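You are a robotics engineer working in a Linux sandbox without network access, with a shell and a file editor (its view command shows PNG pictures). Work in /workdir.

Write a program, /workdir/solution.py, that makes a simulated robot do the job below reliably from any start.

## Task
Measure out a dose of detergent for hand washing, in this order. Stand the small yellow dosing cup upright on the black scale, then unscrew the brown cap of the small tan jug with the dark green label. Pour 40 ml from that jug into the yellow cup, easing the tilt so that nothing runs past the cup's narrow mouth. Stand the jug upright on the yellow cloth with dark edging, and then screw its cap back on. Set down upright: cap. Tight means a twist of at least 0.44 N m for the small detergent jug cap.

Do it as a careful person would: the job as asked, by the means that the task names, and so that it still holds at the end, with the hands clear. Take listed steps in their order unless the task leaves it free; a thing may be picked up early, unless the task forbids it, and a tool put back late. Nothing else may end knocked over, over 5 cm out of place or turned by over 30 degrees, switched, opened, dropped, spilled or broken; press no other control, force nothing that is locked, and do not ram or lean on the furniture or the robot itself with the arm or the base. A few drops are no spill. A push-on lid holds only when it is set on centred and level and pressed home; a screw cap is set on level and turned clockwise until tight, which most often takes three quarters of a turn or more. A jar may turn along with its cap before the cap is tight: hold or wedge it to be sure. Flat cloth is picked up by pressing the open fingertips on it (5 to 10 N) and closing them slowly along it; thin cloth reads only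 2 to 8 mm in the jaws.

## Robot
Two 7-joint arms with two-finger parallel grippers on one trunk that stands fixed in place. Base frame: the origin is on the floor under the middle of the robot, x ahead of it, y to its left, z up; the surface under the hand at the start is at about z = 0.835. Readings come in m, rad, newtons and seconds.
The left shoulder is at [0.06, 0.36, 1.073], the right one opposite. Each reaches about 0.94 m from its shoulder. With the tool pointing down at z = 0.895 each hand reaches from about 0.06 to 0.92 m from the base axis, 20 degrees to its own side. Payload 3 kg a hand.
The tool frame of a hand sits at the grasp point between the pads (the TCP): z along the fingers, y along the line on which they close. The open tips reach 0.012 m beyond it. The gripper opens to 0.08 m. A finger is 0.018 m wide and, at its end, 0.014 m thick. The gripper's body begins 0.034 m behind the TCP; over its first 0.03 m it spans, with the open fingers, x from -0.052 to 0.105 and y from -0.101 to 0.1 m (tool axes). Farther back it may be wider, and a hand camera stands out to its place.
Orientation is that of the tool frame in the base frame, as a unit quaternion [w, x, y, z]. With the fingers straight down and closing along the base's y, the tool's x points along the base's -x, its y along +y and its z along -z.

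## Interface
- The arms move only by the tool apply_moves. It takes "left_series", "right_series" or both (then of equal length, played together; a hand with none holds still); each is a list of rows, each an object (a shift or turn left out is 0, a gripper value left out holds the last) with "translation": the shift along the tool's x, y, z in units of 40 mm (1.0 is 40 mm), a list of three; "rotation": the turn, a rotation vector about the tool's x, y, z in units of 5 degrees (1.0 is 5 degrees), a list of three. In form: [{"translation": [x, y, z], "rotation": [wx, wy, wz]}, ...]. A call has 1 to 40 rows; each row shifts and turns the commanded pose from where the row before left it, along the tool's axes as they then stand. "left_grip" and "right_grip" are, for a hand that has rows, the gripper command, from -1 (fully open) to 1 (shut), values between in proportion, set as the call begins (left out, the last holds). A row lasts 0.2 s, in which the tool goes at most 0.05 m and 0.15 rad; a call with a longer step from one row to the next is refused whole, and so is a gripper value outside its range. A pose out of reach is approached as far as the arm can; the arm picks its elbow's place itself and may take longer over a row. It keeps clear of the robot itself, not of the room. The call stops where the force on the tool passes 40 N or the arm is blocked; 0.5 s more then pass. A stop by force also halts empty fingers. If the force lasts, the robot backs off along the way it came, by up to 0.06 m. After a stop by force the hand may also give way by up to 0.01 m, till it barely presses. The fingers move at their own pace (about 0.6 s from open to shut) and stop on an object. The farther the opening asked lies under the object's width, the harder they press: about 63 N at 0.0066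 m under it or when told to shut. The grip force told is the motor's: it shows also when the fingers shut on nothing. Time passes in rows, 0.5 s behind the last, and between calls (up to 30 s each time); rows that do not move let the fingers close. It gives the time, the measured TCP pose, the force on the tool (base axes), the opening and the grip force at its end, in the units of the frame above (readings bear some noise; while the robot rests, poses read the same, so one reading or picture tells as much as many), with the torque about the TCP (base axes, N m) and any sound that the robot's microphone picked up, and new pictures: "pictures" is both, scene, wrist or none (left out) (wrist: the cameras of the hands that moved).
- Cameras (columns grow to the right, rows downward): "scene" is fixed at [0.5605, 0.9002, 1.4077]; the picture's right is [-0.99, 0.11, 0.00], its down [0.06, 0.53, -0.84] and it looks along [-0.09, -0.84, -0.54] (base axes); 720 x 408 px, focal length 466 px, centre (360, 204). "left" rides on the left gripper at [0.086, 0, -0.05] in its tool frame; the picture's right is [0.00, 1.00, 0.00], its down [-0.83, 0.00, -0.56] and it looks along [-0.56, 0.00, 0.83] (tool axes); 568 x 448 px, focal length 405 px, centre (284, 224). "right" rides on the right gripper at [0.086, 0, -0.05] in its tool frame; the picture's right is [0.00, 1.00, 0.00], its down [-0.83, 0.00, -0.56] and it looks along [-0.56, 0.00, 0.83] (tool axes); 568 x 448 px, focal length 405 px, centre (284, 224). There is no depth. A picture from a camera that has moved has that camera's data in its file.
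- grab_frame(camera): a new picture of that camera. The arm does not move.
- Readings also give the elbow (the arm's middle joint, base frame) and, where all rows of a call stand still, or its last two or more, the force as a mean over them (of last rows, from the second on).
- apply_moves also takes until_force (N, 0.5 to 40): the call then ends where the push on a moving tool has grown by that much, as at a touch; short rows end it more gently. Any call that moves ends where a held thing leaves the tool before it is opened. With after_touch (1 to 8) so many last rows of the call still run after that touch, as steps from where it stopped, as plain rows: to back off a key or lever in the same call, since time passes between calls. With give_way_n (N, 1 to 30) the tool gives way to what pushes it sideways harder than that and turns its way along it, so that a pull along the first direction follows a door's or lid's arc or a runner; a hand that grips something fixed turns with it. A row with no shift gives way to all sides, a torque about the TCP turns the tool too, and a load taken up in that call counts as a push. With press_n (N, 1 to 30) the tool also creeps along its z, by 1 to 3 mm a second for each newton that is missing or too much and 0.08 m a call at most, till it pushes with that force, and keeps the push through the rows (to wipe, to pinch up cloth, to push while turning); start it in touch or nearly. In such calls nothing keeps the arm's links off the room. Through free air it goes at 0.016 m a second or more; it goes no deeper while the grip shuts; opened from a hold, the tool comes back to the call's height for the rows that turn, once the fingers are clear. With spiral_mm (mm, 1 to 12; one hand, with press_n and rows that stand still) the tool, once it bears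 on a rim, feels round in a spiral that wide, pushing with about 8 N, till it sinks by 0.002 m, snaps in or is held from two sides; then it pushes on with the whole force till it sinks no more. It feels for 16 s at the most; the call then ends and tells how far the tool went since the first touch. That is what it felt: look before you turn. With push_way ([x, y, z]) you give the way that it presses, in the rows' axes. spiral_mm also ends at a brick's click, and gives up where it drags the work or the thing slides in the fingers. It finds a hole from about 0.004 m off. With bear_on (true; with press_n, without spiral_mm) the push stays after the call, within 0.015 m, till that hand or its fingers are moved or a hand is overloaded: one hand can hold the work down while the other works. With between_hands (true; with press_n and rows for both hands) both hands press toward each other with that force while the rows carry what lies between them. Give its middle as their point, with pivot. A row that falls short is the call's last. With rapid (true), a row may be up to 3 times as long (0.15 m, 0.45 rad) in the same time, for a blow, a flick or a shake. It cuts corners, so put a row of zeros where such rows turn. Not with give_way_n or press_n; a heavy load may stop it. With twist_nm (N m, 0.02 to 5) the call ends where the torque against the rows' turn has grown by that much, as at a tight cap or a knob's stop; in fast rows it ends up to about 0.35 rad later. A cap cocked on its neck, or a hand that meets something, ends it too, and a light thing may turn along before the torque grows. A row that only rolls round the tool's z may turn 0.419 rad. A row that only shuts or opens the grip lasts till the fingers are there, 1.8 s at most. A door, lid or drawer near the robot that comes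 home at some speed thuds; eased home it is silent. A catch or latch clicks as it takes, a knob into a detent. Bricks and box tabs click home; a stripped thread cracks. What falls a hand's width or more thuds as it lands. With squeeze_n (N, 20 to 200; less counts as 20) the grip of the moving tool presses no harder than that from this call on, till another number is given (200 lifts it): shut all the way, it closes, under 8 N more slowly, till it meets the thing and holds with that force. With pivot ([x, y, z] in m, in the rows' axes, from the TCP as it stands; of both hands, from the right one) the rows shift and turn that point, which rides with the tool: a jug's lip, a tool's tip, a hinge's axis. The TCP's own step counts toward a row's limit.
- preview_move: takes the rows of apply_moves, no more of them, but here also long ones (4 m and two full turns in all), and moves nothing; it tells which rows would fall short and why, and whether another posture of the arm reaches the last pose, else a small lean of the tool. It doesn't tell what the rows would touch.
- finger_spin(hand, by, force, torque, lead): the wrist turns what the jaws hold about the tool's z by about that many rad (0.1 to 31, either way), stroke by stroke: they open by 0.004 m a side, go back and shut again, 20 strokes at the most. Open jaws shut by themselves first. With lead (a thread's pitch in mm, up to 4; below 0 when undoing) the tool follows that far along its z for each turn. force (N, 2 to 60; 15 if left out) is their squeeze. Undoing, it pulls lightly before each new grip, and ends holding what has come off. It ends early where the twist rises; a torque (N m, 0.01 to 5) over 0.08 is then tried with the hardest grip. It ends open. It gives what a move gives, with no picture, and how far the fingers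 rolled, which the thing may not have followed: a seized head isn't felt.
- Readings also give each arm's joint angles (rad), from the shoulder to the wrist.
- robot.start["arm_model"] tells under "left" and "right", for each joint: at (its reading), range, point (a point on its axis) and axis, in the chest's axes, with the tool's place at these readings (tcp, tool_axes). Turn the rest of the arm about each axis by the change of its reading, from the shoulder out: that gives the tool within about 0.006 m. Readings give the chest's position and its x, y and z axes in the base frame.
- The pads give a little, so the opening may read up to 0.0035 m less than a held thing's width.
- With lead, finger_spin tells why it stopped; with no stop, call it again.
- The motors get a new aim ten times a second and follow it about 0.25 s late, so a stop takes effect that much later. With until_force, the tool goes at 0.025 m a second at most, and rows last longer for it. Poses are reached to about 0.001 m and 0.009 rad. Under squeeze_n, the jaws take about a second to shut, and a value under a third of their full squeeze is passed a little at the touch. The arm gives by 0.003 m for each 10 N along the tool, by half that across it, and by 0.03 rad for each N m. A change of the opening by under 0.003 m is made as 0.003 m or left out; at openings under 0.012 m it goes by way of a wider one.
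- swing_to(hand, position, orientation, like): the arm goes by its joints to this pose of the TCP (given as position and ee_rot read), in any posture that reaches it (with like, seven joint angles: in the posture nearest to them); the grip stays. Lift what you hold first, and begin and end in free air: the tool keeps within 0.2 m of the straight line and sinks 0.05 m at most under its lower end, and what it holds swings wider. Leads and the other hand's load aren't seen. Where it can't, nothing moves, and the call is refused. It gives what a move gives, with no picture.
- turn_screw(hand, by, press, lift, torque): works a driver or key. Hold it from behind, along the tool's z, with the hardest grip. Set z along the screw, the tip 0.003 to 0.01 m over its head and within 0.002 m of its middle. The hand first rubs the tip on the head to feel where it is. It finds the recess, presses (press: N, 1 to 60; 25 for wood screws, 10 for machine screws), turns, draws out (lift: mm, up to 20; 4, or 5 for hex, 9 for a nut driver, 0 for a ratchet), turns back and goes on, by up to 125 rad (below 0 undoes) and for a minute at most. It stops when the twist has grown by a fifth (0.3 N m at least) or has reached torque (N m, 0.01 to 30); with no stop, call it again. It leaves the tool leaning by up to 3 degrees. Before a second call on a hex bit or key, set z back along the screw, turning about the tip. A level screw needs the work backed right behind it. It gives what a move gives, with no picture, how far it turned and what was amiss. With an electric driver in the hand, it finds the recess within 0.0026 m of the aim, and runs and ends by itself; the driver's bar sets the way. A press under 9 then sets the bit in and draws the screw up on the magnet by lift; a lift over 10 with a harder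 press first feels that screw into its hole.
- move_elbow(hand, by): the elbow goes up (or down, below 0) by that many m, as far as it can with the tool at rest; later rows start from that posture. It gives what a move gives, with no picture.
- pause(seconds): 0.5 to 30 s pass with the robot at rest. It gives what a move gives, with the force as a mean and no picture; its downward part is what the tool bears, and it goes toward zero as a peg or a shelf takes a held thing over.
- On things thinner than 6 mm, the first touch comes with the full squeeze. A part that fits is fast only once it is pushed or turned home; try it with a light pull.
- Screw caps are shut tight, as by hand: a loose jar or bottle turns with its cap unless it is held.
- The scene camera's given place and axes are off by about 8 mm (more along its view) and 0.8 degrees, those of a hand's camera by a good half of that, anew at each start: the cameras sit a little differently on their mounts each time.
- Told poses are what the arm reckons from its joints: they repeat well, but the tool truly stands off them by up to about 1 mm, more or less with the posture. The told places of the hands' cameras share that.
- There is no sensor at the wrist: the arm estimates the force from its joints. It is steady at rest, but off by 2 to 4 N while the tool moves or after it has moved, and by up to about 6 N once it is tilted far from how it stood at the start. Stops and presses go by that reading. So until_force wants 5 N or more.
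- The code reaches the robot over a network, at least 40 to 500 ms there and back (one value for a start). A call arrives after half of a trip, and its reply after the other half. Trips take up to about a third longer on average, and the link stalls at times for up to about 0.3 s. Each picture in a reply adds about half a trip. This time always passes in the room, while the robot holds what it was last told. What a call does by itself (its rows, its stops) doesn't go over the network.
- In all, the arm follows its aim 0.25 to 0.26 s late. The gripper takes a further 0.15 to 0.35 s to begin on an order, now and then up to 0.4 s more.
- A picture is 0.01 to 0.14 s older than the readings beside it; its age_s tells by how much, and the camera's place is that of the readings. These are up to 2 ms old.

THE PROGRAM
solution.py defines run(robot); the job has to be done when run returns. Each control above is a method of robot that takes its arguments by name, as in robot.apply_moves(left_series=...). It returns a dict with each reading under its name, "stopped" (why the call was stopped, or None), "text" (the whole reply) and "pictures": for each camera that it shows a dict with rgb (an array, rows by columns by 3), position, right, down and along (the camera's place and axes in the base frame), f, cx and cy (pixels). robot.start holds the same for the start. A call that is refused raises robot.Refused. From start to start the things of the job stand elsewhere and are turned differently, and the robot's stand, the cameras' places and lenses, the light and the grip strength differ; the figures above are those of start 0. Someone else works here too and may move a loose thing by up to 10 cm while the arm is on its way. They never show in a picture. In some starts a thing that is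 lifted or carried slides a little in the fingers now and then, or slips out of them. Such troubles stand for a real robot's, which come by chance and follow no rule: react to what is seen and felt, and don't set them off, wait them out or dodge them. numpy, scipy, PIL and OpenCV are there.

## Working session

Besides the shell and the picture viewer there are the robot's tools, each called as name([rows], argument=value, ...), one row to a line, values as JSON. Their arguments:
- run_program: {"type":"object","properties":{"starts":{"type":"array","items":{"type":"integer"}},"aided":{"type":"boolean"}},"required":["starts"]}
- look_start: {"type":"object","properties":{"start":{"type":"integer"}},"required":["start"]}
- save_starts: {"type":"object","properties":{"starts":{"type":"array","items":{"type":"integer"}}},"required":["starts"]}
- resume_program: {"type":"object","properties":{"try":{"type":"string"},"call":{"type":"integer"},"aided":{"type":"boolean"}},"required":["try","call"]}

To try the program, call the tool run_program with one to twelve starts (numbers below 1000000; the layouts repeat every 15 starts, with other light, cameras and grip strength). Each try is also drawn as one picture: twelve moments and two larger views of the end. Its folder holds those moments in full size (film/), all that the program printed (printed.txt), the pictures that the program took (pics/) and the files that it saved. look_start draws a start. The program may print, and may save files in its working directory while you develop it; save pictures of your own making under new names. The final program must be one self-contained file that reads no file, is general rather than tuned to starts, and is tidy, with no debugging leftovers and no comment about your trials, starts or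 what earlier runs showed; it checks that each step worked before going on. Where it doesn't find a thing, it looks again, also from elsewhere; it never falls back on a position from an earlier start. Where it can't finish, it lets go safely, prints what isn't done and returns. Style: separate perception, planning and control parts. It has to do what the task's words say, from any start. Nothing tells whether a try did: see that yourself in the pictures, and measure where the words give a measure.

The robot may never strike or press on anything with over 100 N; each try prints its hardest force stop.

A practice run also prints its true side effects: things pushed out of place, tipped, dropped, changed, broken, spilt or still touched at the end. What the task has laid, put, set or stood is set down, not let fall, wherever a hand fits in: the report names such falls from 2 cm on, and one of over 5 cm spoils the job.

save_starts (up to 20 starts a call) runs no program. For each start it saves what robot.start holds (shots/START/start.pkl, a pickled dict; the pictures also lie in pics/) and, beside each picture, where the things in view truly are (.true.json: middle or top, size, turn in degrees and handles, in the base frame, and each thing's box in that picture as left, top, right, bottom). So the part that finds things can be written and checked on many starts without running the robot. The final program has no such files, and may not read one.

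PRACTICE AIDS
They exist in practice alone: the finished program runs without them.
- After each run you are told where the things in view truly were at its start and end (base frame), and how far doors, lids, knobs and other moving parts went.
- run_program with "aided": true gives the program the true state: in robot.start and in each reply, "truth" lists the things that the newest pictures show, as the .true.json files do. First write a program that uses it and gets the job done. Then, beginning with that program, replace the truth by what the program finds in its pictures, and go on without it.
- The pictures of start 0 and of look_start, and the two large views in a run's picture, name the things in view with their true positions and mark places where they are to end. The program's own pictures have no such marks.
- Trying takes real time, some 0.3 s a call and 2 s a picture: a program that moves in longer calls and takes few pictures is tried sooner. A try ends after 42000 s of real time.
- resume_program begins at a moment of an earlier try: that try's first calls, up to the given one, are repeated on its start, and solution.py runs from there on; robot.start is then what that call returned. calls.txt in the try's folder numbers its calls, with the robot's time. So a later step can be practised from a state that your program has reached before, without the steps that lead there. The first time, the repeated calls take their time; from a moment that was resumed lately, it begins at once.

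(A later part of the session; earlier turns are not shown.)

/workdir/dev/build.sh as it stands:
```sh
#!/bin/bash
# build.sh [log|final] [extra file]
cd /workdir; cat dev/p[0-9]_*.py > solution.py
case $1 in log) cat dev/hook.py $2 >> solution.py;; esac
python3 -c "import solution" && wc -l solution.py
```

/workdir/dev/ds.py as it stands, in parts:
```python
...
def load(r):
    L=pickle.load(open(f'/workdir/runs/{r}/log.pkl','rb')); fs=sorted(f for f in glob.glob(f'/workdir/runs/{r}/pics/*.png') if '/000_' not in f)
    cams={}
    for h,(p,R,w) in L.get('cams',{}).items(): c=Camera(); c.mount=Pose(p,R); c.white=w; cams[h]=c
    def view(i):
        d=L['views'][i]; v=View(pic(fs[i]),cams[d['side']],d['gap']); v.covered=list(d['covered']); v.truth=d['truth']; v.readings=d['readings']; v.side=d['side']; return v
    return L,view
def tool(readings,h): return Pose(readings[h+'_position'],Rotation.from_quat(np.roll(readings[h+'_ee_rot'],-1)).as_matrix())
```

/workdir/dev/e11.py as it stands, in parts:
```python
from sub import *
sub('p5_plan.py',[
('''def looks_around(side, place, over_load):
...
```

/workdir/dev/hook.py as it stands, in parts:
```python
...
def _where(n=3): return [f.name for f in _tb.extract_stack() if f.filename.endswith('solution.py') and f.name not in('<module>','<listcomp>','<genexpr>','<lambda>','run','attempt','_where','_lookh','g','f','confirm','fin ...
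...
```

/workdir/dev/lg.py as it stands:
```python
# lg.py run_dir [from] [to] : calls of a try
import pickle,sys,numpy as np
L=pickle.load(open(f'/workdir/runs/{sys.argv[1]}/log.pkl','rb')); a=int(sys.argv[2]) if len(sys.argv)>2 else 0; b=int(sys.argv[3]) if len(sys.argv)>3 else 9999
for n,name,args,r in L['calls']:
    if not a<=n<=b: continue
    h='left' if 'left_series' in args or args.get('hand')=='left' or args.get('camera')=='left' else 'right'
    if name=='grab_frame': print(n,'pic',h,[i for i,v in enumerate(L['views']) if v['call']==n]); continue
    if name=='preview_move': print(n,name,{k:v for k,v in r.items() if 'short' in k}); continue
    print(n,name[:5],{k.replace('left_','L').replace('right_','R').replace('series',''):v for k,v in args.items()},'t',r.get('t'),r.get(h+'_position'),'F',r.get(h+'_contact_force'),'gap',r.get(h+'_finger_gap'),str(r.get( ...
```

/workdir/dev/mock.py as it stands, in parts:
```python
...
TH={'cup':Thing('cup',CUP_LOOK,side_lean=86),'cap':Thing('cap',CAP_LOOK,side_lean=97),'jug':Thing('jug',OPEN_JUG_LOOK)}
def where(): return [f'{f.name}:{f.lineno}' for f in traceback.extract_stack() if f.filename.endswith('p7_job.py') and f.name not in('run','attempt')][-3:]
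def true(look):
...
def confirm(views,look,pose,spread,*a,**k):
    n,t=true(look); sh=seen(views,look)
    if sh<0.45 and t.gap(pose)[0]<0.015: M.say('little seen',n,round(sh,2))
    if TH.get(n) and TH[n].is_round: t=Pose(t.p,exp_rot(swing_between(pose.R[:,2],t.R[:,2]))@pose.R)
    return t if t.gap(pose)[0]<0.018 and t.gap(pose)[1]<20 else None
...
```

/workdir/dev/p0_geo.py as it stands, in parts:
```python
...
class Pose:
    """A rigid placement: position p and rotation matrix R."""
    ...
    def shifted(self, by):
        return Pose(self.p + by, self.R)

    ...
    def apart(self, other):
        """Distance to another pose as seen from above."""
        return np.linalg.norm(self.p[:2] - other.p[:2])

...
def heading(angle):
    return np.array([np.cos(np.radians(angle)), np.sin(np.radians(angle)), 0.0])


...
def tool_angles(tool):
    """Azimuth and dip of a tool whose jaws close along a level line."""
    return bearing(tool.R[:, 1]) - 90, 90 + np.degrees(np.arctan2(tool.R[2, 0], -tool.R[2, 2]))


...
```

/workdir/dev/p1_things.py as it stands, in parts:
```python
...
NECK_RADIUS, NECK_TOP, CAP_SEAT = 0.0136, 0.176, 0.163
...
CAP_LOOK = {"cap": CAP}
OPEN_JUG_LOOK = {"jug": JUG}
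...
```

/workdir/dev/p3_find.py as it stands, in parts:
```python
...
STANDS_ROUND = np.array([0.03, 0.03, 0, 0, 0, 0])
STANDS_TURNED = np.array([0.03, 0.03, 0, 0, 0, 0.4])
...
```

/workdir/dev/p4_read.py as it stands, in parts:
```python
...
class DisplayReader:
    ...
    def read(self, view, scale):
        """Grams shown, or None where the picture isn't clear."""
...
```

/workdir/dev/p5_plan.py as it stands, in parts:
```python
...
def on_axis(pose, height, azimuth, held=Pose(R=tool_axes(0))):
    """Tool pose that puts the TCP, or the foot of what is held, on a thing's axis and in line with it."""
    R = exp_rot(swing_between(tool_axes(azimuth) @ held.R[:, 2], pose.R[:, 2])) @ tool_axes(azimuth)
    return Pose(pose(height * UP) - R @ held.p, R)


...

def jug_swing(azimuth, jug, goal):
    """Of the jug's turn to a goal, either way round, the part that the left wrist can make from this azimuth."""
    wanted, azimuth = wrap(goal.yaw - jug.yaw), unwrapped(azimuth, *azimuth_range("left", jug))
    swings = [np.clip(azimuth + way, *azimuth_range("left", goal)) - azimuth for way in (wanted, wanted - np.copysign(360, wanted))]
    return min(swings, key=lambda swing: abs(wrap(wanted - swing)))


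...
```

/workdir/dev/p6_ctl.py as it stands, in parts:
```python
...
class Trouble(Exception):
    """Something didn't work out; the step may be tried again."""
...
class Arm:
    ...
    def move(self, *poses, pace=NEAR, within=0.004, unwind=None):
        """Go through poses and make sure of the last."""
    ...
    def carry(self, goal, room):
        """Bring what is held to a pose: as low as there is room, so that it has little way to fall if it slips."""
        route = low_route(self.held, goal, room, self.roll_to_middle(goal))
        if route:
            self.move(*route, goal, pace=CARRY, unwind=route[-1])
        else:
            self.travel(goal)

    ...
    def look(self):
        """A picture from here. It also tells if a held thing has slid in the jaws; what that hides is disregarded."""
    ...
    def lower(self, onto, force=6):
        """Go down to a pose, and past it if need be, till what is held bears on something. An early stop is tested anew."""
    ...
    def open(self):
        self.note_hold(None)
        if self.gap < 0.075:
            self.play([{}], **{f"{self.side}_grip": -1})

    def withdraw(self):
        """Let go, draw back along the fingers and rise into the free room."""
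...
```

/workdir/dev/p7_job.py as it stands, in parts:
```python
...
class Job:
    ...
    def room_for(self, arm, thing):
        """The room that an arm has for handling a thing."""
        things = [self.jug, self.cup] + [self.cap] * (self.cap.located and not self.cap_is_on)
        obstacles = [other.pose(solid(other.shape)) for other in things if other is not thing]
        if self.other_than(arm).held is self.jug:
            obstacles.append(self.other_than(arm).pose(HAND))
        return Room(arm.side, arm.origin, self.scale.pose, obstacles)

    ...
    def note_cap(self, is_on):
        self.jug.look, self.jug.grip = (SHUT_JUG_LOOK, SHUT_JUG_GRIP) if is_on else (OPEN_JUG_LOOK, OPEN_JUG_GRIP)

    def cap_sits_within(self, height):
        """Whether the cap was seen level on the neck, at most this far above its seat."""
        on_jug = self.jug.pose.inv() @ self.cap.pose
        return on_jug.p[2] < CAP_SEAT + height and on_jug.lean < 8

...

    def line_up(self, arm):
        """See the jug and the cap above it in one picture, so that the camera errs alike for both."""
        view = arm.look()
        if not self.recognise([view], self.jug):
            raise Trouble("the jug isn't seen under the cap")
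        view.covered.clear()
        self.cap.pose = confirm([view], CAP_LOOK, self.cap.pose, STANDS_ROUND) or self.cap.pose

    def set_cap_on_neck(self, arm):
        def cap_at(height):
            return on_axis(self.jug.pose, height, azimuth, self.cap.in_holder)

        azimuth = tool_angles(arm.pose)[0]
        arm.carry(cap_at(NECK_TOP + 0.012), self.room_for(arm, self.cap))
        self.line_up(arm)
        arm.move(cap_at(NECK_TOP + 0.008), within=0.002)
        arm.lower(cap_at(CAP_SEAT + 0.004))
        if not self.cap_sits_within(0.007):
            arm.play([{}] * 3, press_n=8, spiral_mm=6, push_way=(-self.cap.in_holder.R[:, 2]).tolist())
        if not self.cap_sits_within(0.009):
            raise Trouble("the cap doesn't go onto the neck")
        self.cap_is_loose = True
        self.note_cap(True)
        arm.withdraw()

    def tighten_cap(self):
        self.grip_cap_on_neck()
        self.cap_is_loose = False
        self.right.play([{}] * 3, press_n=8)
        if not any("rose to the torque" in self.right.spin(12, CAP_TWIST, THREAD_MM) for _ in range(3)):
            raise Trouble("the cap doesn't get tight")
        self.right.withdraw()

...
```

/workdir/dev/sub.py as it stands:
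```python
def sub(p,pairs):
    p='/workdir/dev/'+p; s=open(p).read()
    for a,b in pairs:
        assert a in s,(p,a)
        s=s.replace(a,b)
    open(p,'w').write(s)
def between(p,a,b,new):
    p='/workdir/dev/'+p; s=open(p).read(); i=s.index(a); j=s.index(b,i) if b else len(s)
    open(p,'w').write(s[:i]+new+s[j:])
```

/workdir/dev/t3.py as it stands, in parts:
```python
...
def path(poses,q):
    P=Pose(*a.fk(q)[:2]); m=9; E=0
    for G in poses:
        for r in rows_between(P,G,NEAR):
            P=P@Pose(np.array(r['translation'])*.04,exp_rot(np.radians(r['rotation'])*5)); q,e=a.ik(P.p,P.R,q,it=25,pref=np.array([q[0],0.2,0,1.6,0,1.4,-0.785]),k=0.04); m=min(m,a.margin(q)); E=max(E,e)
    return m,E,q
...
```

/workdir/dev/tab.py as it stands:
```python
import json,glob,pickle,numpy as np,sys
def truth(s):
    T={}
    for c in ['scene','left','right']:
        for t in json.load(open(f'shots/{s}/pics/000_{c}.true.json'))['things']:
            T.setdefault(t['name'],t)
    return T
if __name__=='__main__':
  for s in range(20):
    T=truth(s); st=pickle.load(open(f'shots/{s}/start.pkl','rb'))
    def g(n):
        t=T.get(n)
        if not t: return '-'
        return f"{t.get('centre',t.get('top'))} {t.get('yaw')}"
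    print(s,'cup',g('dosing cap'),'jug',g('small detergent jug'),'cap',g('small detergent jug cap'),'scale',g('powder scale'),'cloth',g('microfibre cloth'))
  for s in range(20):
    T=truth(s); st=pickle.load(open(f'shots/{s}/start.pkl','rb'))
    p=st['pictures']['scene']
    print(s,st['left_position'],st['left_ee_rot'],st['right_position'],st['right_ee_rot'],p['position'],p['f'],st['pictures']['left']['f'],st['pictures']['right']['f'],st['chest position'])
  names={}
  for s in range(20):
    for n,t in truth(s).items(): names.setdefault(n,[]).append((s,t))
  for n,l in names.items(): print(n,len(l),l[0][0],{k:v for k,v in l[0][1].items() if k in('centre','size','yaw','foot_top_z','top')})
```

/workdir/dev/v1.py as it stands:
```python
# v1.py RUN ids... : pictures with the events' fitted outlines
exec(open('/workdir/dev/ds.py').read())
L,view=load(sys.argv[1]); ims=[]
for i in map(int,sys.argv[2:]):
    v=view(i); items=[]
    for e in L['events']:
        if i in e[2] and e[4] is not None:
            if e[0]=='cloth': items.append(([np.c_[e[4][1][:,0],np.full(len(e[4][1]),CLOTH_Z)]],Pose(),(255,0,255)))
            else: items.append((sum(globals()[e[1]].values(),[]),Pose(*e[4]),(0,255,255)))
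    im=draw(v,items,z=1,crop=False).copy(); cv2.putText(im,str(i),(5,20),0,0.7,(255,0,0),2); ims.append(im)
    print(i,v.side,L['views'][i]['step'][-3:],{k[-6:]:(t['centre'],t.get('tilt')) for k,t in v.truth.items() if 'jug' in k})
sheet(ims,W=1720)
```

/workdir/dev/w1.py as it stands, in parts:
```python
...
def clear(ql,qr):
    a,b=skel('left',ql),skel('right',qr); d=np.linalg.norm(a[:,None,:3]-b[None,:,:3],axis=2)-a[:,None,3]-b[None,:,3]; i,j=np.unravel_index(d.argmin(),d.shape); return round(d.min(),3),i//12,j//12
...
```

```bash
cd /workdir/dev; cat > t19.py <<'EOF'
# t19.py RUN... : seating details
exec(open('/workdir/dev/ds.py').read())
for r in sys.argv[1:]:
    L,view=load(r); print('==',r)
    first=min(i for i,v in enumerate(L['views']) if 'jug_onto_cloth' in v['step'] and 'look_at_neck' in v['step'])
    for i in range(first,len(L['views'])):
        v=L['views'][i]; T=v['truth']; j=T.get('small detergent jug'); c=T.get('small detergent jug cap')
        t=tool(v['readings'],v['side'])
        print(i,v['side'],v['step'][-2:],'tcp',t.p.round(4),np.round(tool_angles(t)),'jug',j and ((np.array(j['centre'])-0.018*heading(j['yaw']))[:2].round(4),j['yaw'],j['tilt']),'cap',c and (c['centre'],c['tilt']))
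        for e in L['events']:
            if e[0]=='confirm' and e[2][-1]==i and e[4] is not None:
                P=Pose(*e[4]); P0=Pose(*e[3][0])
                h=NECK_TOP if 'JUG' in e[1] else 0
                print('      ',e[1],e[5][-1],'from',P0([0,0,h]).round(4),'to',P([0,0,h]).round(4),'foot',P.p.round(4),'lean %.1f'%P.lean)
EOF
python3 t19.py 036_start45 036_start46 036_start47; python3 v1.py 036_start46 90 91 93 94 95 96
```

```text
== 036_start45
92 left ['look_at_neck', 'look_from'] tcp [ 0.5344 -0.0189  1.155 ] [25. 90.] jug (array([ 0.5348, -0.0181]), -70.0, 1) cap ([0.615, 0.1, 0.856], 0)
93 left ['look_at_neck', 'look_from'] tcp [ 0.5338 -0.0176  1.1255] [-35.  89.] jug (array([ 0.5348, -0.0181]), -70.0, 1) cap ([0.615, 0.1, 0.856], 0)
       OPEN_JUG_LOOK look_at_neck from [ 0.5344 -0.019   1.0265] to [ 0.5343 -0.0167  1.0235] foot [ 0.5359 -0.0193  0.8475] lean 1.0
94 left ['fetch', 'close_in'] tcp [0.6153 0.1008 0.9769] [15. 90.] jug (array([ 0.5348, -0.0181]), -70.0, 1) cap ([0.615, 0.1, 0.856], 0)
       CAP_LOOK recognise from [0.6154 0.1014 0.835 ] to [0.6152 0.0991 0.835 ] foot [0.6152 0.0991 0.835 ] lean 0.0
95 left ['fetch', 'close_in'] tcp [0.6151 0.0996 0.9071] [15. 90.] jug (array([ 0.5348, -0.0181]), -70.0, 1) cap ([0.615, 0.1, 0.856], 0)
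       CAP_LOOK recognise from [0.6152 0.0991 0.835 ] to [0.6151 0.0987 0.835 ] foot [0.6151 0.0987 0.835 ] lean 0.0
96 left ['set_cap_on_neck', 'line_up'] tcp [ 0.5331 -0.0164  1.0668] [15. 90.] jug (array([ 0.5348, -0.0181]), -70.0, 1) cap ([0.534, -0.016, 1.056], 1)
       CAP_LOOK look from [ 0.5335 -0.0164  1.0351] to [ 0.5333 -0.0176  1.0356] foot [ 0.5333 -0.0176  1.0356] lean 0.9
       OPEN_JUG_LOOK recognise from [ 0.5343 -0.0167  1.0235] to [ 0.5351 -0.0164  1.0235] foot [ 0.5366 -0.0191  0.8475] lean 1.0
       CAP_LOOK line_up from [ 0.5335 -0.0164  1.0351] to [ 0.5337 -0.0175  1.0351] foot [ 0.5337 -0.0175  1.0351] lean 1.0
97 left ['hold_jug', 'close_in'] tcp [0.4992 0.0864 1.1186] [-71.  64.] jug (array([ 0.5348, -0.0171]), -70.0, 1) cap ([0.534, -0.015, 1.034], 1)
       SHUT_JUG_LOOK recognise from [ 0.5351 -0.0164  1.0235] to [ 0.5341 -0.0169  1.0235] foot [ 0.5358 -0.0194  0.8475] lean 1.0
98 right ['look_at_neck', 'look_from'] tcp [ 0.5341 -0.0151  1.1522] [65. 91.] jug (array([ 0.5345, -0.0172]), -69.0, 1) cap ([0.534, -0.016, 1.034], 1)
99 right ['look_at_neck', 'look_from'] tcp [ 0.5328 -0.0155  1.1222] [ 5. 90.] jug (array([ 0.5345, -0.0172]), -69.0, 1) cap ([0.534, -0.016, 1.034], 1)
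       CAP_LOOK look_at_neck from [ 0.5342 -0.0171  1.0105] to [ 0.5334 -0.0171  1.0139] foot [ 0.5334 -0.0171  1.0139] lean 1.5
       OPEN_JUG_LOOK look_at_neck from [ 0.5341 -0.0169  1.0235] to [ 0.5341 -0.016   1.0246] foot [ 0.5354 -0.0183  0.8486] lean 0.9
100 right ['look_at_neck', 'look_from'] tcp [ 0.5329 -0.0145  1.1536] [65. 91.] jug (array([ 0.5345, -0.0172]), -69.0, 0) cap ([0.534, -0.017, 1.031], 0)
101 right ['look_at_neck', 'look_from'] tcp [ 0.5333 -0.0142  1.1227] [ 5. 90.] jug (array([ 0.5345, -0.0172]), -69.0, 0) cap ([0.534, -0.017, 1.031], 0)
       CAP_LOOK look_at_neck from [ 0.5342 -0.0162  1.0116] to [ 0.5334 -0.0174  1.0111] foot [ 0.5334 -0.0174  1.0111] lean 1.1
       OPEN_JUG_LOOK look_at_neck from [ 0.5341 -0.016   1.0246] to [ 0.5342 -0.0168  1.0252] foot [ 0.535  -0.0176  0.8492] lean 0.4
102 left ['search', 'look_from'] tcp [ 0.4433 -0.0827  1.1549] [35. 92.] jug (array([ 0.5343, -0.0163]), -68.0, 1) cap ([0.534, -0.014, 1.031], 1)
103 left ['search', 'look_from'] tcp [ 0.4993 -0.0081  1.1753] [-15. 108.] jug (array([ 0.5343, -0.0163]), -68.0, 1) cap ([0.534, -0.014, 1.031], 1)
104 left ['search', 'look_from'] tcp [0.4868 0.0852 1.1559] [-65.  92.] jug (array([ 0.5343, -0.0163]), -68.0, 1) cap ([0.534, -0.014, 1.031], 1)
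105 left ['search', 'look_from'] tcp [0.456  0.3359 1.1548] [35. 92.] jug (array([ 0.5343, -0.0163]), -68.0, 1) cap ([0.534, -0.014, 1.031], 1)
106 left ['search', 'look_from'] tcp [0.5127 0.4101 1.1767] [-15. 108.] jug (array([ 0.5343, -0.0163]), -68.0, 1) cap ([0.534, -0.014, 1.031], 1)
107 left ['search', 'look_from'] tcp [0.4993 0.5026 1.155 ] [-65.  92.] jug (array([ 0.5343, -0.0163]), -68.0, 1) cap ([0.534, -0.014, 1.031], 1)
       SCALE_LOOK recognise from [0.4448 0.3994 0.835 ] to [0.4447 0.3994 0.835 ] foot [0.4447 0.3994 0.835 ] lean 0.0
== 036_start46
90 left ['look_at_neck', 'look_from'] tcp [0.4845 0.0325 1.1584] [25. 90.] jug (array([0.4828, 0.0349]), -70.0, 1) cap ([0.561, 0.15, 0.856], 0)
91 left ['look_at_neck', 'look_from'] tcp [0.485  0.0316 1.1286] [-35.  89.] jug (array([0.4828, 0.0349]), -70.0, 1) cap ([0.561, 0.15, 0.856], 0)
       OPEN_JUG_LOOK look_at_neck from [0.4857 0.0309 1.03  ] to [0.4799 0.0359 1.0233] foot [0.4819 0.0337 0.8473] lean 1.0
92 left ['fetch', 'close_in'] tcp [0.561  0.1512 0.9778] [15. 90.] jug (array([0.4828, 0.0349]), -70.0, 1) cap ([0.561, 0.15, 0.856], 0)
       CAP_LOOK recognise from [0.5603 0.1509 0.835 ] to [0.5592 0.1492 0.835 ] foot [0.5592 0.1492 0.835 ] lean 0.0
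93 left ['fetch', 'close_in'] tcp [0.5582 0.149  0.9068] [15. 90.] jug (array([0.4828, 0.0349]), -70.0, 1) cap ([0.561, 0.15, 0.856], 0)
       CAP_LOOK recognise from [0.5592 0.1492 0.835 ] to [0.5588 0.1493 0.835 ] foot [0.5588 0.1493 0.835 ] lean 0.0
94 left ['set_cap_on_neck', 'line_up'] tcp [0.4788 0.0367 1.0668] [15. 89.] jug (array([0.4828, 0.0349]), -70.0, 1) cap ([0.481, 0.037, 1.056], 1)
       CAP_LOOK look from [0.4786 0.0364 1.0346] to [0.478  0.0363 1.0356] foot [0.478  0.0363 1.0356] lean 1.7
       OPEN_JUG_LOOK recognise from [0.4799 0.0359 1.0233] to [0.4809 0.0365 1.0233] foot [0.4829 0.0343 0.8473] lean 1.0
       CAP_LOOK line_up from [0.4786 0.0364 1.0346] to [0.4786 0.0364 1.0346] foot [0.4786 0.0364 1.0346] lean 1.1
95 left ['set_cap_on_neck', 'line_up'] tcp [0.4805 0.0364 1.0645] [15. 89.] jug (array([0.4831, 0.037 ]), -71.0, 2) cap ([0.482, 0.037, 1.054], 1)
       CAP_LOOK look from [0.4802 0.0361 1.0323] to [0.4798 0.0364 1.0329] foot [0.4798 0.0364 1.0329] lean 2.3
       OPEN_JUG_LOOK recognise from [0.4809 0.0365 1.0233] to [0.4813 0.0387 1.0233] foot [0.4833 0.0365 0.8473] lean 1.0
       CAP_LOOK line_up from [0.4802 0.0361 1.0323] to [0.4799 0.0365 1.0323] foot [0.4799 0.0365 1.0323] lean 1.0
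96 left ['set_cap_on_neck', 'line_up'] tcp [0.4819 0.039  1.065 ] [15. 90.] jug (array([0.4808, 0.0359]), -70.0, 2) cap ([0.483, 0.04, 1.054], 0)
       CAP_LOOK look from [0.481  0.0391 1.0328] to [0.4808 0.0394 1.0333] foot [0.4808 0.0394 1.0333] lean 2.7
       OPEN_JUG_LOOK recognise from [0.4813 0.0387 1.0233] to [0.4792 0.0379 1.0233] foot [0.4812 0.0357 0.8473] lean 1.0
       CAP_LOOK line_up from [0.481  0.0391 1.0328] to [0.4807 0.0393 1.0328] foot [0.4807 0.0393 1.0328] lean 0.8
97 left ['hold_jug', 'close_in'] tcp [0.4438 0.1404 1.1191] [-72.  64.] jug (array([0.4808, 0.0359]), -70.0, 2) cap ([0.481, 0.039, 1.034], 2)
       SHUT_JUG_LOOK recognise from [0.4792 0.0379 1.0233] to [0.48   0.036  1.0233] foot [0.4821 0.034  0.8473] lean 1.0
98 right ['look_at_neck', 'look_from'] tcp [0.4783 0.0376 1.1517] [65. 90.] jug (array([0.4808, 0.0359]), -70.0, 1) cap ([0.48, 0.039, 1.034], 1)
99 right ['look_at_neck', 'look_from'] tcp [0.4792 0.037  1.1222] [ 5. 89.] jug (array([0.4808, 0.0359]), -70.0, 2) cap ([0.48, 0.039, 1.034], 2)
       CAP_LOOK look_at_neck from [0.4801 0.0359 1.0103] to [0.4792 0.0382 1.0141] foot [0.4792 0.0382 1.0141] lean 2.0
       OPEN_JUG_LOOK look_at_neck from [0.48   0.036  1.0233] to [0.4798 0.0384 1.0249] foot [0.4808 0.035  0.849 ] lean 1.2
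100 right ['look_at_neck', 'look_from'] tcp [0.4787 0.0411 1.1538] [65. 91.] jug (array([0.4805, 0.0368]), -69.0, 1) cap ([0.48, 0.039, 1.031], 1)
101 right ['look_at_neck', 'look_from'] tcp [0.4795 0.0399 1.1245] [ 4. 90.] jug (array([0.4805, 0.0368]), -69.0, 1) cap ([0.48, 0.039, 1.031], 1)
       CAP_LOOK look_at_neck from [0.4799 0.0382 1.0119] to [0.4795 0.0384 1.0113] foot [0.4795 0.0384 1.0113] lean 1.7
       OPEN_JUG_LOOK look_at_neck from [0.4798 0.0384 1.0249] to [0.48   0.0388 1.0251] foot [0.4813 0.0352 0.8491] lean 1.2
102 left ['search', 'look_from'] tcp [ 0.3886 -0.0292  1.1552] [35. 92.] jug (array([0.4815, 0.0368]), -69.0, 2) cap ([0.481, 0.04, 1.031], 2)
103 left ['search', 'look_from'] tcp [0.4452 0.0449 1.176 ] [-15. 108.] jug (array([0.4815, 0.0368]), -69.0, 2) cap ([0.481, 0.04, 1.031], 2)
104 left ['search', 'look_from'] tcp [0.4332 0.1383 1.1545] [-65.  92.] jug (array([0.4815, 0.0368]), -69.0, 2) cap ([0.481, 0.04, 1.031], 2)
105 left ['search', 'look_from'] tcp [0.4024 0.3826 1.1551] [35. 92.] jug (array([0.4815, 0.0368]), -69.0, 2) cap ([0.481, 0.04, 1.031], 2)
106 left ['search', 'look_from'] tcp [0.4602 0.4579 1.1762] [-15. 108.] jug (array([0.4815, 0.0368]), -69.0, 2) cap None
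107 left ['search', 'look_from'] tcp [0.4471 0.5502 1.1557] [-65.  92.] jug (array([0.4815, 0.0368]), -69.0, 2) cap None
       SCALE_LOOK recognise from [0.3932 0.449  0.835 ] to [0.3932 0.4491 0.835 ] foot [0.3932 0.4491 0.835 ] lean 0.0
== 036_start47
98 left ['look_at_neck', 'look_from'] tcp [0.4842 0.0816 1.1585] [25. 90.] jug (array([0.4838, 0.0839]), -70.0, 1) cap ([0.565, 0.201, 0.856], 0)
99 left ['look_at_neck', 'look_from'] tcp [0.4841 0.0812 1.1289] [-35.  89.] jug (array([0.4838, 0.0839]), -70.0, 1) cap ([0.565, 0.201, 0.856], 0)
       OPEN_JUG_LOOK look_at_neck from [0.4849 0.0806 1.0296] to [0.4831 0.0854 1.0245] foot [0.4852 0.0834 0.8485] lean 1.0
100 left ['fetch', 'close_in'] tcp [0.5652 0.2001 0.9776] [15. 90.] jug (array([0.4838, 0.0839]), -70.0, 1) cap ([0.565, 0.201, 0.856], 0)
       CAP_LOOK recognise from [0.5652 0.2006 0.835 ] to [0.5652 0.2011 0.835 ] foot [0.5652 0.2011 0.835 ] lean 0.0
101 left ['fetch', 'close_in'] tcp [0.5655 0.2019 0.9063] [15. 90.] jug (array([0.4838, 0.0839]), -70.0, 1) cap ([0.565, 0.201, 0.856], 0)
       CAP_LOOK recognise from [0.5652 0.2011 0.835 ] to [0.565  0.2011 0.835 ] foot [0.565  0.2011 0.835 ] lean 0.0
102 left ['set_cap_on_neck', 'line_up'] tcp [0.4827 0.0861 1.0671] [15. 90.] jug (array([0.4838, 0.0839]), -70.0, 1) cap ([0.483, 0.086, 1.056], 1)
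       CAP_LOOK look from [0.4834 0.0858 1.0359] to [0.4823 0.0856 1.0369] foot [0.4823 0.0856 1.0369] lean 1.4
       OPEN_JUG_LOOK recognise from [0.4831 0.0854 1.0245] to [0.4841 0.086  1.0245] foot [0.4862 0.0839 0.8485] lean 1.0
       CAP_LOOK line_up from [0.4834 0.0858 1.0359] to [0.4829 0.0858 1.0359] foot [0.4829 0.0858 1.0359] lean 1.1
103 left ['set_cap_on_neck', 'line_up'] tcp [0.4836 0.0859 1.065 ] [15. 90.] jug (array([0.4825, 0.0828]), -69.0, 1) cap ([0.483, 0.085, 1.055], 2)
       CAP_LOOK look from [0.4837 0.0854 1.0338] to [0.4818 0.0843 1.0354] foot [0.4818 0.0843 1.0354] lean 1.3
       OPEN_JUG_LOOK recognise from [0.4841 0.086  1.0245] to [0.4828 0.0848 1.0245] foot [0.4849 0.0827 0.8485] lean 1.0
       CAP_LOOK line_up from [0.4837 0.0854 1.0338] to [0.4831 0.0847 1.0338] foot [0.4831 0.0847 1.0338] lean 1.2
104 left ['hold_jug', 'close_in'] tcp [0.4443 0.1866 1.1196] [-70.  64.] jug (array([0.4825, 0.0838]), -69.0, 1) cap ([0.482, 0.085, 1.034], 1)
       SHUT_JUG_LOOK recognise from [0.4828 0.0848 1.0245] to [0.482  0.0845 1.0245] foot [0.4842 0.0826 0.8485] lean 1.0
105 right ['look_at_neck', 'look_from'] tcp [0.4796 0.0862 1.1522] [65. 90.] jug (array([0.4835, 0.0838]), -69.0, 1) cap ([0.484, 0.086, 1.034], 1)
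106 right ['look_at_neck', 'look_from'] tcp [0.481 0.085 1.124] [ 5. 89.] jug (array([0.4835, 0.0838]), -69.0, 1) cap ([0.484, 0.086, 1.034], 1)
       CAP_LOOK look_at_neck from [0.4821 0.0844 1.0115] to [0.4833 0.0851 1.0134] foot [0.4833 0.0851 1.0134] lean 2.1
       OPEN_JUG_LOOK look_at_neck from [0.482  0.0845 1.0245] to [0.484  0.0851 1.0243] foot [0.4831 0.0831 0.8483] lean 0.7
107 right ['look_at_neck', 'look_from'] tcp [0.4849 0.086  1.1535] [65. 91.] jug (array([0.4835, 0.0838]), -69.0, 1) cap ([0.483, 0.085, 1.031], 1)
108 right ['look_at_neck', 'look_from'] tcp [0.4844 0.0864 1.1229] [ 5. 90.] jug (array([0.4835, 0.0838]), -69.0, 1) cap ([0.483, 0.085, 1.031], 1)
       CAP_LOOK look_at_neck from [0.4839 0.0849 1.0113] to [0.4827 0.0849 1.0105] foot [0.4827 0.0849 1.0105] lean 1.1
       OPEN_JUG_LOOK look_at_neck from [0.484  0.0851 1.0243] to [0.4833 0.085  1.024 ] foot [0.4835 0.0836 0.848 ] lean 0.5
109 left ['search', 'look_from'] tcp [0.3904 0.019  1.1554] [35. 92.] jug (array([0.4835, 0.0848]), -69.0, 1) cap ([0.483, 0.087, 1.031], 1)
110 left ['search', 'look_from'] tcp [0.4482 0.0934 1.1759] [-15. 108.] jug (array([0.4835, 0.0848]), -69.0, 1) cap ([0.483, 0.087, 1.031], 1)
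111 left ['search', 'look_from'] tcp [0.4349 0.1853 1.1555] [-65.  92.] jug (array([0.4835, 0.0848]), -69.0, 1) cap ([0.483, 0.087, 1.031], 1)
112 left ['search', 'look_from'] tcp [0.4064 0.4361 1.1554] [35. 92.] jug (array([0.4835, 0.0848]), -69.0, 1) cap ([0.483, 0.087, 1.031], 1)
113 left ['search', 'look_from'] tcp [0.4629 0.5107 1.1759] [-15. 108.] jug (array([0.4835, 0.0848]), -69.0, 1) cap None
114 left ['search', 'look_from'] tcp [0.4516 0.6035 1.1549] [-65.  92.] jug (array([0.4835, 0.0848]), -69.0, 1) cap None
       SCALE_LOOK recognise from [0.3953 0.4998 0.835 ] to [0.3956 0.5    0.835 ] foot [0.3956 0.5    0.835 ] lean 0.0
90 left ['jug_onto_cloth', 'look_at_neck', 'look_from'] {'nt jug': ([0.489, 0.018, 0.935], 1), 'ug cap': ([0.561, 0.15, 0.856], 0)}
91 left ['jug_onto_cloth', 'look_at_neck', 'look_from'] {'nt jug': ([0.489, 0.018, 0.935], 1), 'ug cap': ([0.561, 0.15, 0.856], 0)}
93 left ['cap_onto_jug', 'fetch', 'close_in'] {'nt jug': ([0.489, 0.018, 0.935], 1), 'ug cap': ([0.561, 0.15, 0.856], 0)}
94 left ['cap_onto_jug', 'set_cap_on_neck', 'line_up'] {'nt jug': ([0.489, 0.018, 0.935], 1), 'ug cap': ([0.481, 0.037, 1.056], 1)}
95 left ['cap_onto_jug', 'set_cap_on_neck', 'line_up'] {'nt jug': ([0.489, 0.02, 0.935], 2), 'ug cap': ([0.482, 0.037, 1.054], 1)}
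96 left ['cap_onto_jug', 'set_cap_on_neck', 'line_up'] {'nt jug': ([0.487, 0.019, 0.935], 2), 'ug cap': ([0.483, 0.04, 1.054], 0)}
```

View /workdir/view/a.png

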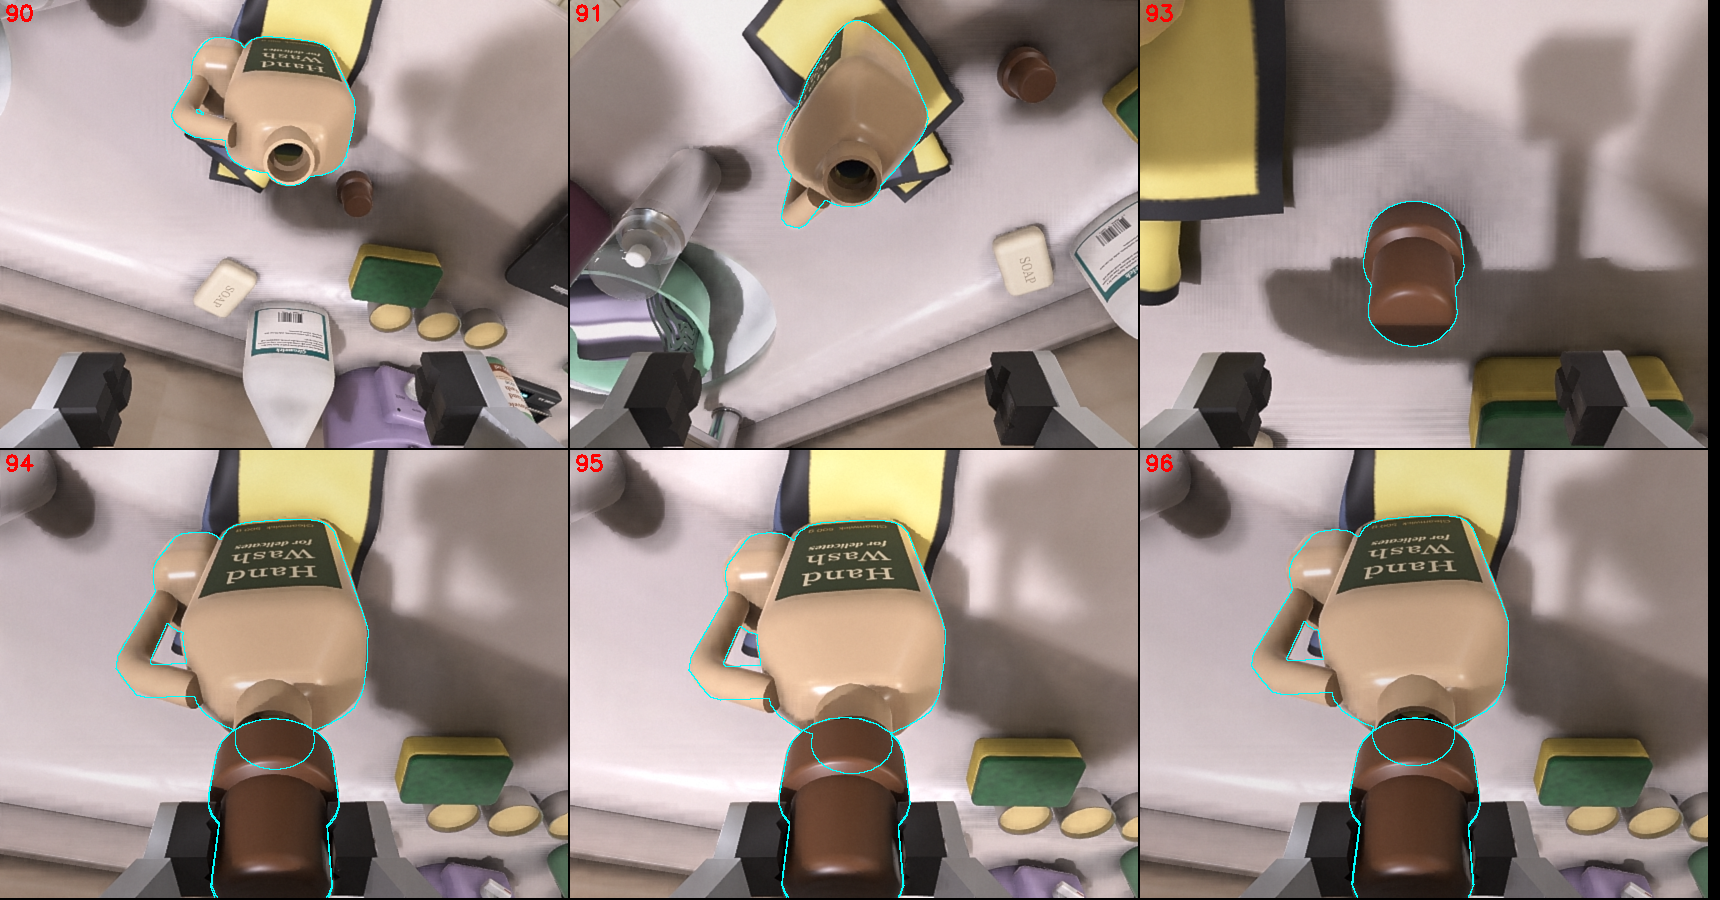

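```bash
cd /workdir/dev; for f in x2.py x3.py x4.py x5.py; do echo "#### $f"; cat $f; done; ls ../runs/036_start46 ../runs/036_start46/pics | head -30; head -5 ../runs/036_start46/calls.txt; ls ../shots; python3 lg.py 036_start47 248 262; python3 lg.py 036_start45 244 252
```

```text
#### x2.py


# ---- dev harness: lays the cap (and the cup) on the side once, to exercise the recovery
_sd=Job.set_down; _done=set()
def _sdh(self,arm,place):
    th=arm.held; k=int(abs(arm.robot.start['right_position'][0]*1e4)+abs(arm.robot.start['left_position'][1]*1e4))
    rng=np.random.default_rng(k+(th is self.cap)+SEED)
    if th.name in _done or th.name not in WHICH: return _sd(self,arm,place)
    _done.add(th.name)
    if th is self.cap: p=beside_scale(self.scale.pose,rng.uniform(-.03,.05),rng.uniform(-.30,-.18)); az=rng.uniform(-10,100)
    else: p=Pose(th.pose.p); az=tool_angles(arm.pose)[0]
    if th is self.cup:
        arm.move(arm.pose.raised(0.06),pace=CARRY); T=Pose(arm.pose.p,tool_axes(az,50)); arm.move(T.at_height(COUNTER_Z+0.085),pace=CARRY)
    else:
        arm.travel(within_reach(arm.side,Pose(p.p+[0,0,0.12],tool_axes(az,80)))); arm.move(Pose(arm.pose.p,tool_axes(az,40)).at_height(COUNTER_Z+0.075),pace=CARRY)
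    arm.open(); th.located=False; print('  laid',th.name,th.pose.p.round(3))
    raise Trouble('harness')
Job.set_down=_sdh
_pp=plan_pick
def plan_pick(thing,side,room):
    r=_pp(thing,side,room)
    if thing.pose.lean>20: print('  pick',thing.name,side,thing.pose.p.round(3),thing.pose.R[:,2].round(2),np.round(tool_angles(r[0])),round(r[1],1))
    return r
_put=plan_put
def plan_put(thing,place,side,room):
    r=_put(thing,place,side,room); l=(r@thing.in_holder).lean
    if l>2 or abs(tool_angles(r)[1]-90)>10: print('  put',thing.name,side,np.round(tool_angles(r)),'lean',round(l))
    return r
WHICH=('cap','cup'); SEED=0
#### x3.py


# ---- dev harness: lets the cap fall from several heights to see where it ends
def _drops(self):
    right,cap=self.right,self.cap
    k=int(abs(_R.start['right_position'][0]*1e4)); rng=np.random.default_rng(k)
    while TESTS:
        self.set_cap_aside()
        self.fetch(right,cap)
        where,h=TESTS.pop(0)
        p=self.cloth.p+[0.01,-0.005,0] if where=='cloth' else cap_place(self.scale.pose,self.cloth).p
        R=turn(heading(rng.uniform(0,360)),6)@tool_axes(5)
        right.travel(within_reach('right',Pose([p[0],p[1],p[2]+0.032+h],R)))
        at=right.pose.p.copy(); right.open(); cap.located=False; right.wait(3); right.withdraw(); right.park()
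        r=_R.grab_frame(camera='scene'); t=_R.truth.get('small detergent jug cap')
        if t is None:
            self.locate(right,cap); t=dict(centre=cap.pose(0.021*UP),tilt=round(cap.pose.lean))
        print('DROP',where,h,'at',at[:2].round(3),'moved',(np.array(t['centre'][:2])-at[:2]).round(3),'z',round(t['centre'][2],3),'tilt',t['tilt'],flush=True)
    self.set_cap_aside()
Job.pour=_drops
Job.jug_onto_cloth=Job.screw_cap_on=Job.check_result=lambda self:None
TESTS=[('cloth',.18),('cloth',.18),('counter',.02),('cloth',.18),('counter',.05),('cloth',.1),('cloth',.18),('counter',.1),('counter',.18),('counter',.18)]
#### x4.py


def run(robot):
    T={t['name']:t for t in robot.start['truth']}; sc=np.array(T['powder scale']['centre']); sc[2]=COUNTER_Z
    L,R=Arm(robot,'left'),Arm(robot,'right'); first=True
    for arm,other in((L,R),(R,L)):
        other.park()
        place=Pose(sc+[.05,-.22,0]); out=bearing(place.p-SHOULDERS[arm.side]); sg={'left':1,'right':-1}[arm.side]
        for off in(-175,-160,-145,-130,-115,-100,-85,60,80):
            az=out+sg*off
            over=at_clear_height(arm.side,Pose(place.p,tool_axes(az,90)))
            try: arm.travel(over)
            except Trouble as t: print('travel',t)
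            goal=Pose(place.p+.032*UP,tool_axes(az,154)); big=Pace(.04,12,False)
            rows=rows_between(arm.pose,at_clear_height(arm.side,goal),big)+rows_between(at_clear_height(arm.side,goal),goal,big)
            r=robot.preview_move(**{arm.side+'_series':rows})
            if first: print({k:v for k,v in r.items() if k!='truth'}); first=False
            print(arm.side,off,r['text'][:330].replace('\n',' '))
#### x5.py


def run(robot):
    R=Arm(robot,'right')
    def show(tag,st=''):
        print(tag,R.pose.p,round(tool_angles(R.pose)[0]),R.reading('contact_force'),R.reading('torque'),R.gap,st,R.readings.get('heard'),R.readings.get('fingers rolled'))
    R.play([{}],right_grip=1,squeeze_n=20); show('light')
    p0=R.pose
    st=R.follow([backed_off(R.pose,0.025)],TOUCH,until_force=12); show('pull',st)
    R.look()
../runs/036_start46:
calls.txt
film
film.png
log.pkl
pics
printed.txt
solution.py

../runs/036_start46/pics:
000_left.json
000_left.png
000_right.json
000_right.png
000_scene.json
000_scene.png
003_right.json
003_right.png
006_right.json
006_right.png
008_right.json
008_right.png
010_right.json
010_right.png
015_left.json
015_left.png
017_left.json
017_left.png
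020_left.json
020_left.png
1 2.0 s apply_moves
2 4.1 s apply_moves
3 4.3 s grab_frame
4 6.8 s apply_moves
5 7.0 s grab_frame
0
1
10
11
12
13
14
15
16
17
18
19
2
3
4
5
6
7
8
9
248 apply {'L': 10, 'until_force': 8} t 310.5 [0.565, 0.2012, 0.8659] F [1.4, -0.7, 1.2] gap 0.0796  
249 apply {'L': 1, 'Lgrip': 1, 'squeeze_n': 20} t 315.3 [0.5648, 0.2011, 0.8662] F [1.4, -0.2, -0.4] gap 0.0292  
250 apply {'L': 21} t 320.1 [0.4827, 0.0861, 1.0671] F [1.5, -0.9, 1.4] gap 0.0292  
251 pic left [102]
252 apply {'L': 1} t 321.0 [0.4838, 0.086, 1.0646] F [1.0, -0.4, 0.8] gap 0.0292  
253 apply {'L': 11, 'until_force': 6} t 322.6 [0.4839, 0.086, 1.0537] F [1.0, -0.5, 4.2] gap 0.0292 stopped in row 5 (left hand): the force on the tool changed by as much 
254 apply {'L': 9, 'until_force': 6} t 323.8 [0.4843, 0.0852, 1.0529] F [1.1, -0.2, 5.2] gap 0.0292 stopped in row 3 (left hand): the force on the tool changed by as much 
255 apply {'L': 3, 'press_n': 8, 'spiral_mm': 6, 'push_way': [-0.0037047897066491042, -0.002507888439995315, 0.9999899924643252]} t 340.7 [0.4822, 0.0818, 1.0519] F [1.3, 0.8, 10.1] gap 0.0292  
256 apply {'L': 6} t 342.5 [0.4836, 0.0859, 1.065] F [0.6, -0.5, 0.3] gap 0.0292  
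257 pic left [103]
258 apply {'L': 1} t 343.5 [0.4836, 0.0855, 1.0642] F [0.8, 0.0, 0.0] gap 0.0292  
259 apply {'L': 11, 'until_force': 6} t 345.5 [0.4833, 0.0854, 1.0434] F [1.2, 0.5, 2.8] gap 0.0292 stopped in row 7 (left hand): the force on the tool changed by as much 
260 apply {'L': 1, 'Lgrip': -1} t 346.9 [0.4832, 0.0856, 1.0431] F [1.6, -0.5, -0.5] gap 0.0799  
261 apply {'L': 5} t 348.5 [0.4825, 0.0866, 1.1134] F [1.1, 0.0, 0.7] gap 0.0799  
262 apply {'L': 14} t 351.8 [0.4443, 0.1866, 1.1196] F [0.6, -1.0, 0.6] gap 0.0799  
244 apply {'L': 1, 'Lgrip': 1, 'squeeze_n': 20} t 334.9 [0.615, 0.0982, 0.8667] F [-2.1, 0.7, 0.8] gap 0.0297  
245 apply {'L': 21} t 339.7 [0.5331, -0.0164, 1.0668] F [-2.7, -0.2, 0.2] gap 0.0297  
246 pic left [96]
247 apply {'L': 1} t 340.8 [0.5343, -0.0152, 1.0637] F [-2.0, -0.6, 0.7] gap 0.0297  
248 apply {'L': 11, 'until_force': 6} t 342.4 [0.5345, -0.0152, 1.052] F [-1.5, -0.6, -0.2] gap 0.0297 stopped in row 5 (left hand): the force on the tool changed by as much 
249 apply {'L': 8, 'until_force': 6} t 344.1 [0.5351, -0.0155, 1.0437] F [-1.6, 0.1, 2.4] gap 0.0297 stopped in row 5 (left hand): the force on the tool changed by as much 
250 apply {'L': 1, 'Lgrip': -1} t 345.7 [0.5349, -0.0154, 1.0429] F [-1.7, -0.3, -0.2] gap 0.0801  
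251 apply {'L': 5} t 347.3 [0.5337, -0.0137, 1.1126] F [-2.2, -0.5, -0.4] gap 0.0801  
252 apply {'L': 14} t 350.7 [0.4992, 0.0864, 1.1186] F [-1.4, -0.4, 0.4] gap 0.0801  
```

```bash
cd /workdir/dev; cat sub.py; cat > /tmp/e.py <<'EOF'
import sys; sys.path.insert(0,'/workdir/dev')
from sub import *
between('p7_job.py','    def line_up(self, arm):','    def tighten_cap(self):','''    def line_up(self, arm):
        """See the jug and the cap above it in one picture, and note if either has shifted."""
        view = arm.look()
        jug = confirm([view], OPEN_JUG_LOOK, self.jug.pose, STANDS_TURNED)
        if jug is None:
            self.jug.located = False
            raise Trouble("the jug isn't seen under the cap")
        view.covered.clear()
        for thing, seen in ((self.jug, jug), (self.cap, confirm([view], CAP_LOOK, self.cap.pose, STANDS_ROUND))):
            if seen and seen.apart(thing.pose) > 0.0022:
                thing.pose = seen

    def set_cap_on_neck(self, arm):
        """Lower the cap over the neck. If it lands on the rim, it is lifted and tried a little to one side."""
        def cap_at(height):
            return on_axis(self.jug.pose, height, azimuth, self.cap.in_holder)

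        azimuth = tool_angles(arm.pose)[0]
        arm.carry(cap_at(NECK_TOP + 0.012), self.room_for(arm, self.cap))
        self.line_up(arm)
        for offset in tries_around(azimuth):
            arm.move(cap_at(NECK_TOP + 0.006).shifted(offset), within=0.002)
            arm.lower(cap_at(CAP_SEAT + 0.004).shifted(offset))
            if self.cap_sits_within(0.009):
                self.cap_is_loose = True
                self.note_cap(True)
                return arm.withdraw()
        self.jug.located = False
        raise Trouble("the cap doesn't go onto the neck")

''')
sub('p5_plan.py',[('''def jug_swing(azimuth''','''def tries_around(azimuth):
    """Where to try the cap about the middle of the neck. A hand's camera is least sure along its view."""
    return [np.zeros(3), *(0.002 * heading(azimuth + angle) for angle in (180, 0, 240, 60, 120, 300))]


def jug_swing(azimuth''')])
EOF
python3 /tmp/e.py; grep -n "def line_up" -A38 p7_job.py | tail -8
cat > x6.py <<'EOF'


# ---- dev harness: replays the logged replies of a try up to a call, then goes on live (use with resume_program)
import json as _js, os as _os
class _Replay:
    def __init__(s,r,run,upto):
        s._r=r; s.Refused=r.Refused; s.dir='/workdir/runs/'+run; s.calls=_pk.load(open(s.dir+'/log.pkl','rb'))['calls'][:upto]; s.k=0
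        s.start=dict(s.calls[0][3]); s.start['left_position']=(np.array(s.start['left_position'])+[.05,0,0]).tolist()
    def __getattr__(s,name):
        def f(**k):
            if s.k>=len(s.calls): return getattr(s._r,name)(**k)
            n,nm,args,r=s.calls[s.k]; s.k+=1
            assert nm==name,(n,nm,name,r['where'],_where(9))
            r=dict(r)
            if name=='grab_frame':
                p=f"{s.dir}/pics/{n:03d}_{k['camera']}"; c=_js.load(open(p+'.json')); c['rgb']=cv2.imread(p+'.png')[...,::-1].copy(); r['pictures']={k['camera']:c}
            return r
        return f
_run2=run
def run(robot): _run2(_Replay(robot,*_js.load(open('/workdir/dev/replay.json'))))
EOF
echo '["036_start46",232]' > replay.json; ./build.sh log dev/x6.py
```

```text
def sub(p,pairs):
    p='/workdir/dev/'+p; s=open(p).read()
    for a,b in pairs:
        assert a in s,(p,a)
        s=s.replace(a,b)
    open(p,'w').write(s)
def between(p,a,b,new):
    p='/workdir/dev/'+p; s=open(p).read(); i=s.index(a); j=s.index(b,i) if b else len(s)
    open(p,'w').write(s[:i]+new+s[j:])
371-        self.grip_cap_on_neck()
372-        self.cap_is_loose = False
373-        self.right.play([{}] * 3, press_n=8)
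374-        if not any("rose to the torque" in self.right.spin(12, CAP_TWIST, THREAD_MM) for _ in range(3)):
375-            raise Trouble("the cap doesn't get tight")
376-        self.right.withdraw()
377-
378-    def see_cap_on_neck(self):
1935 solution.py
```

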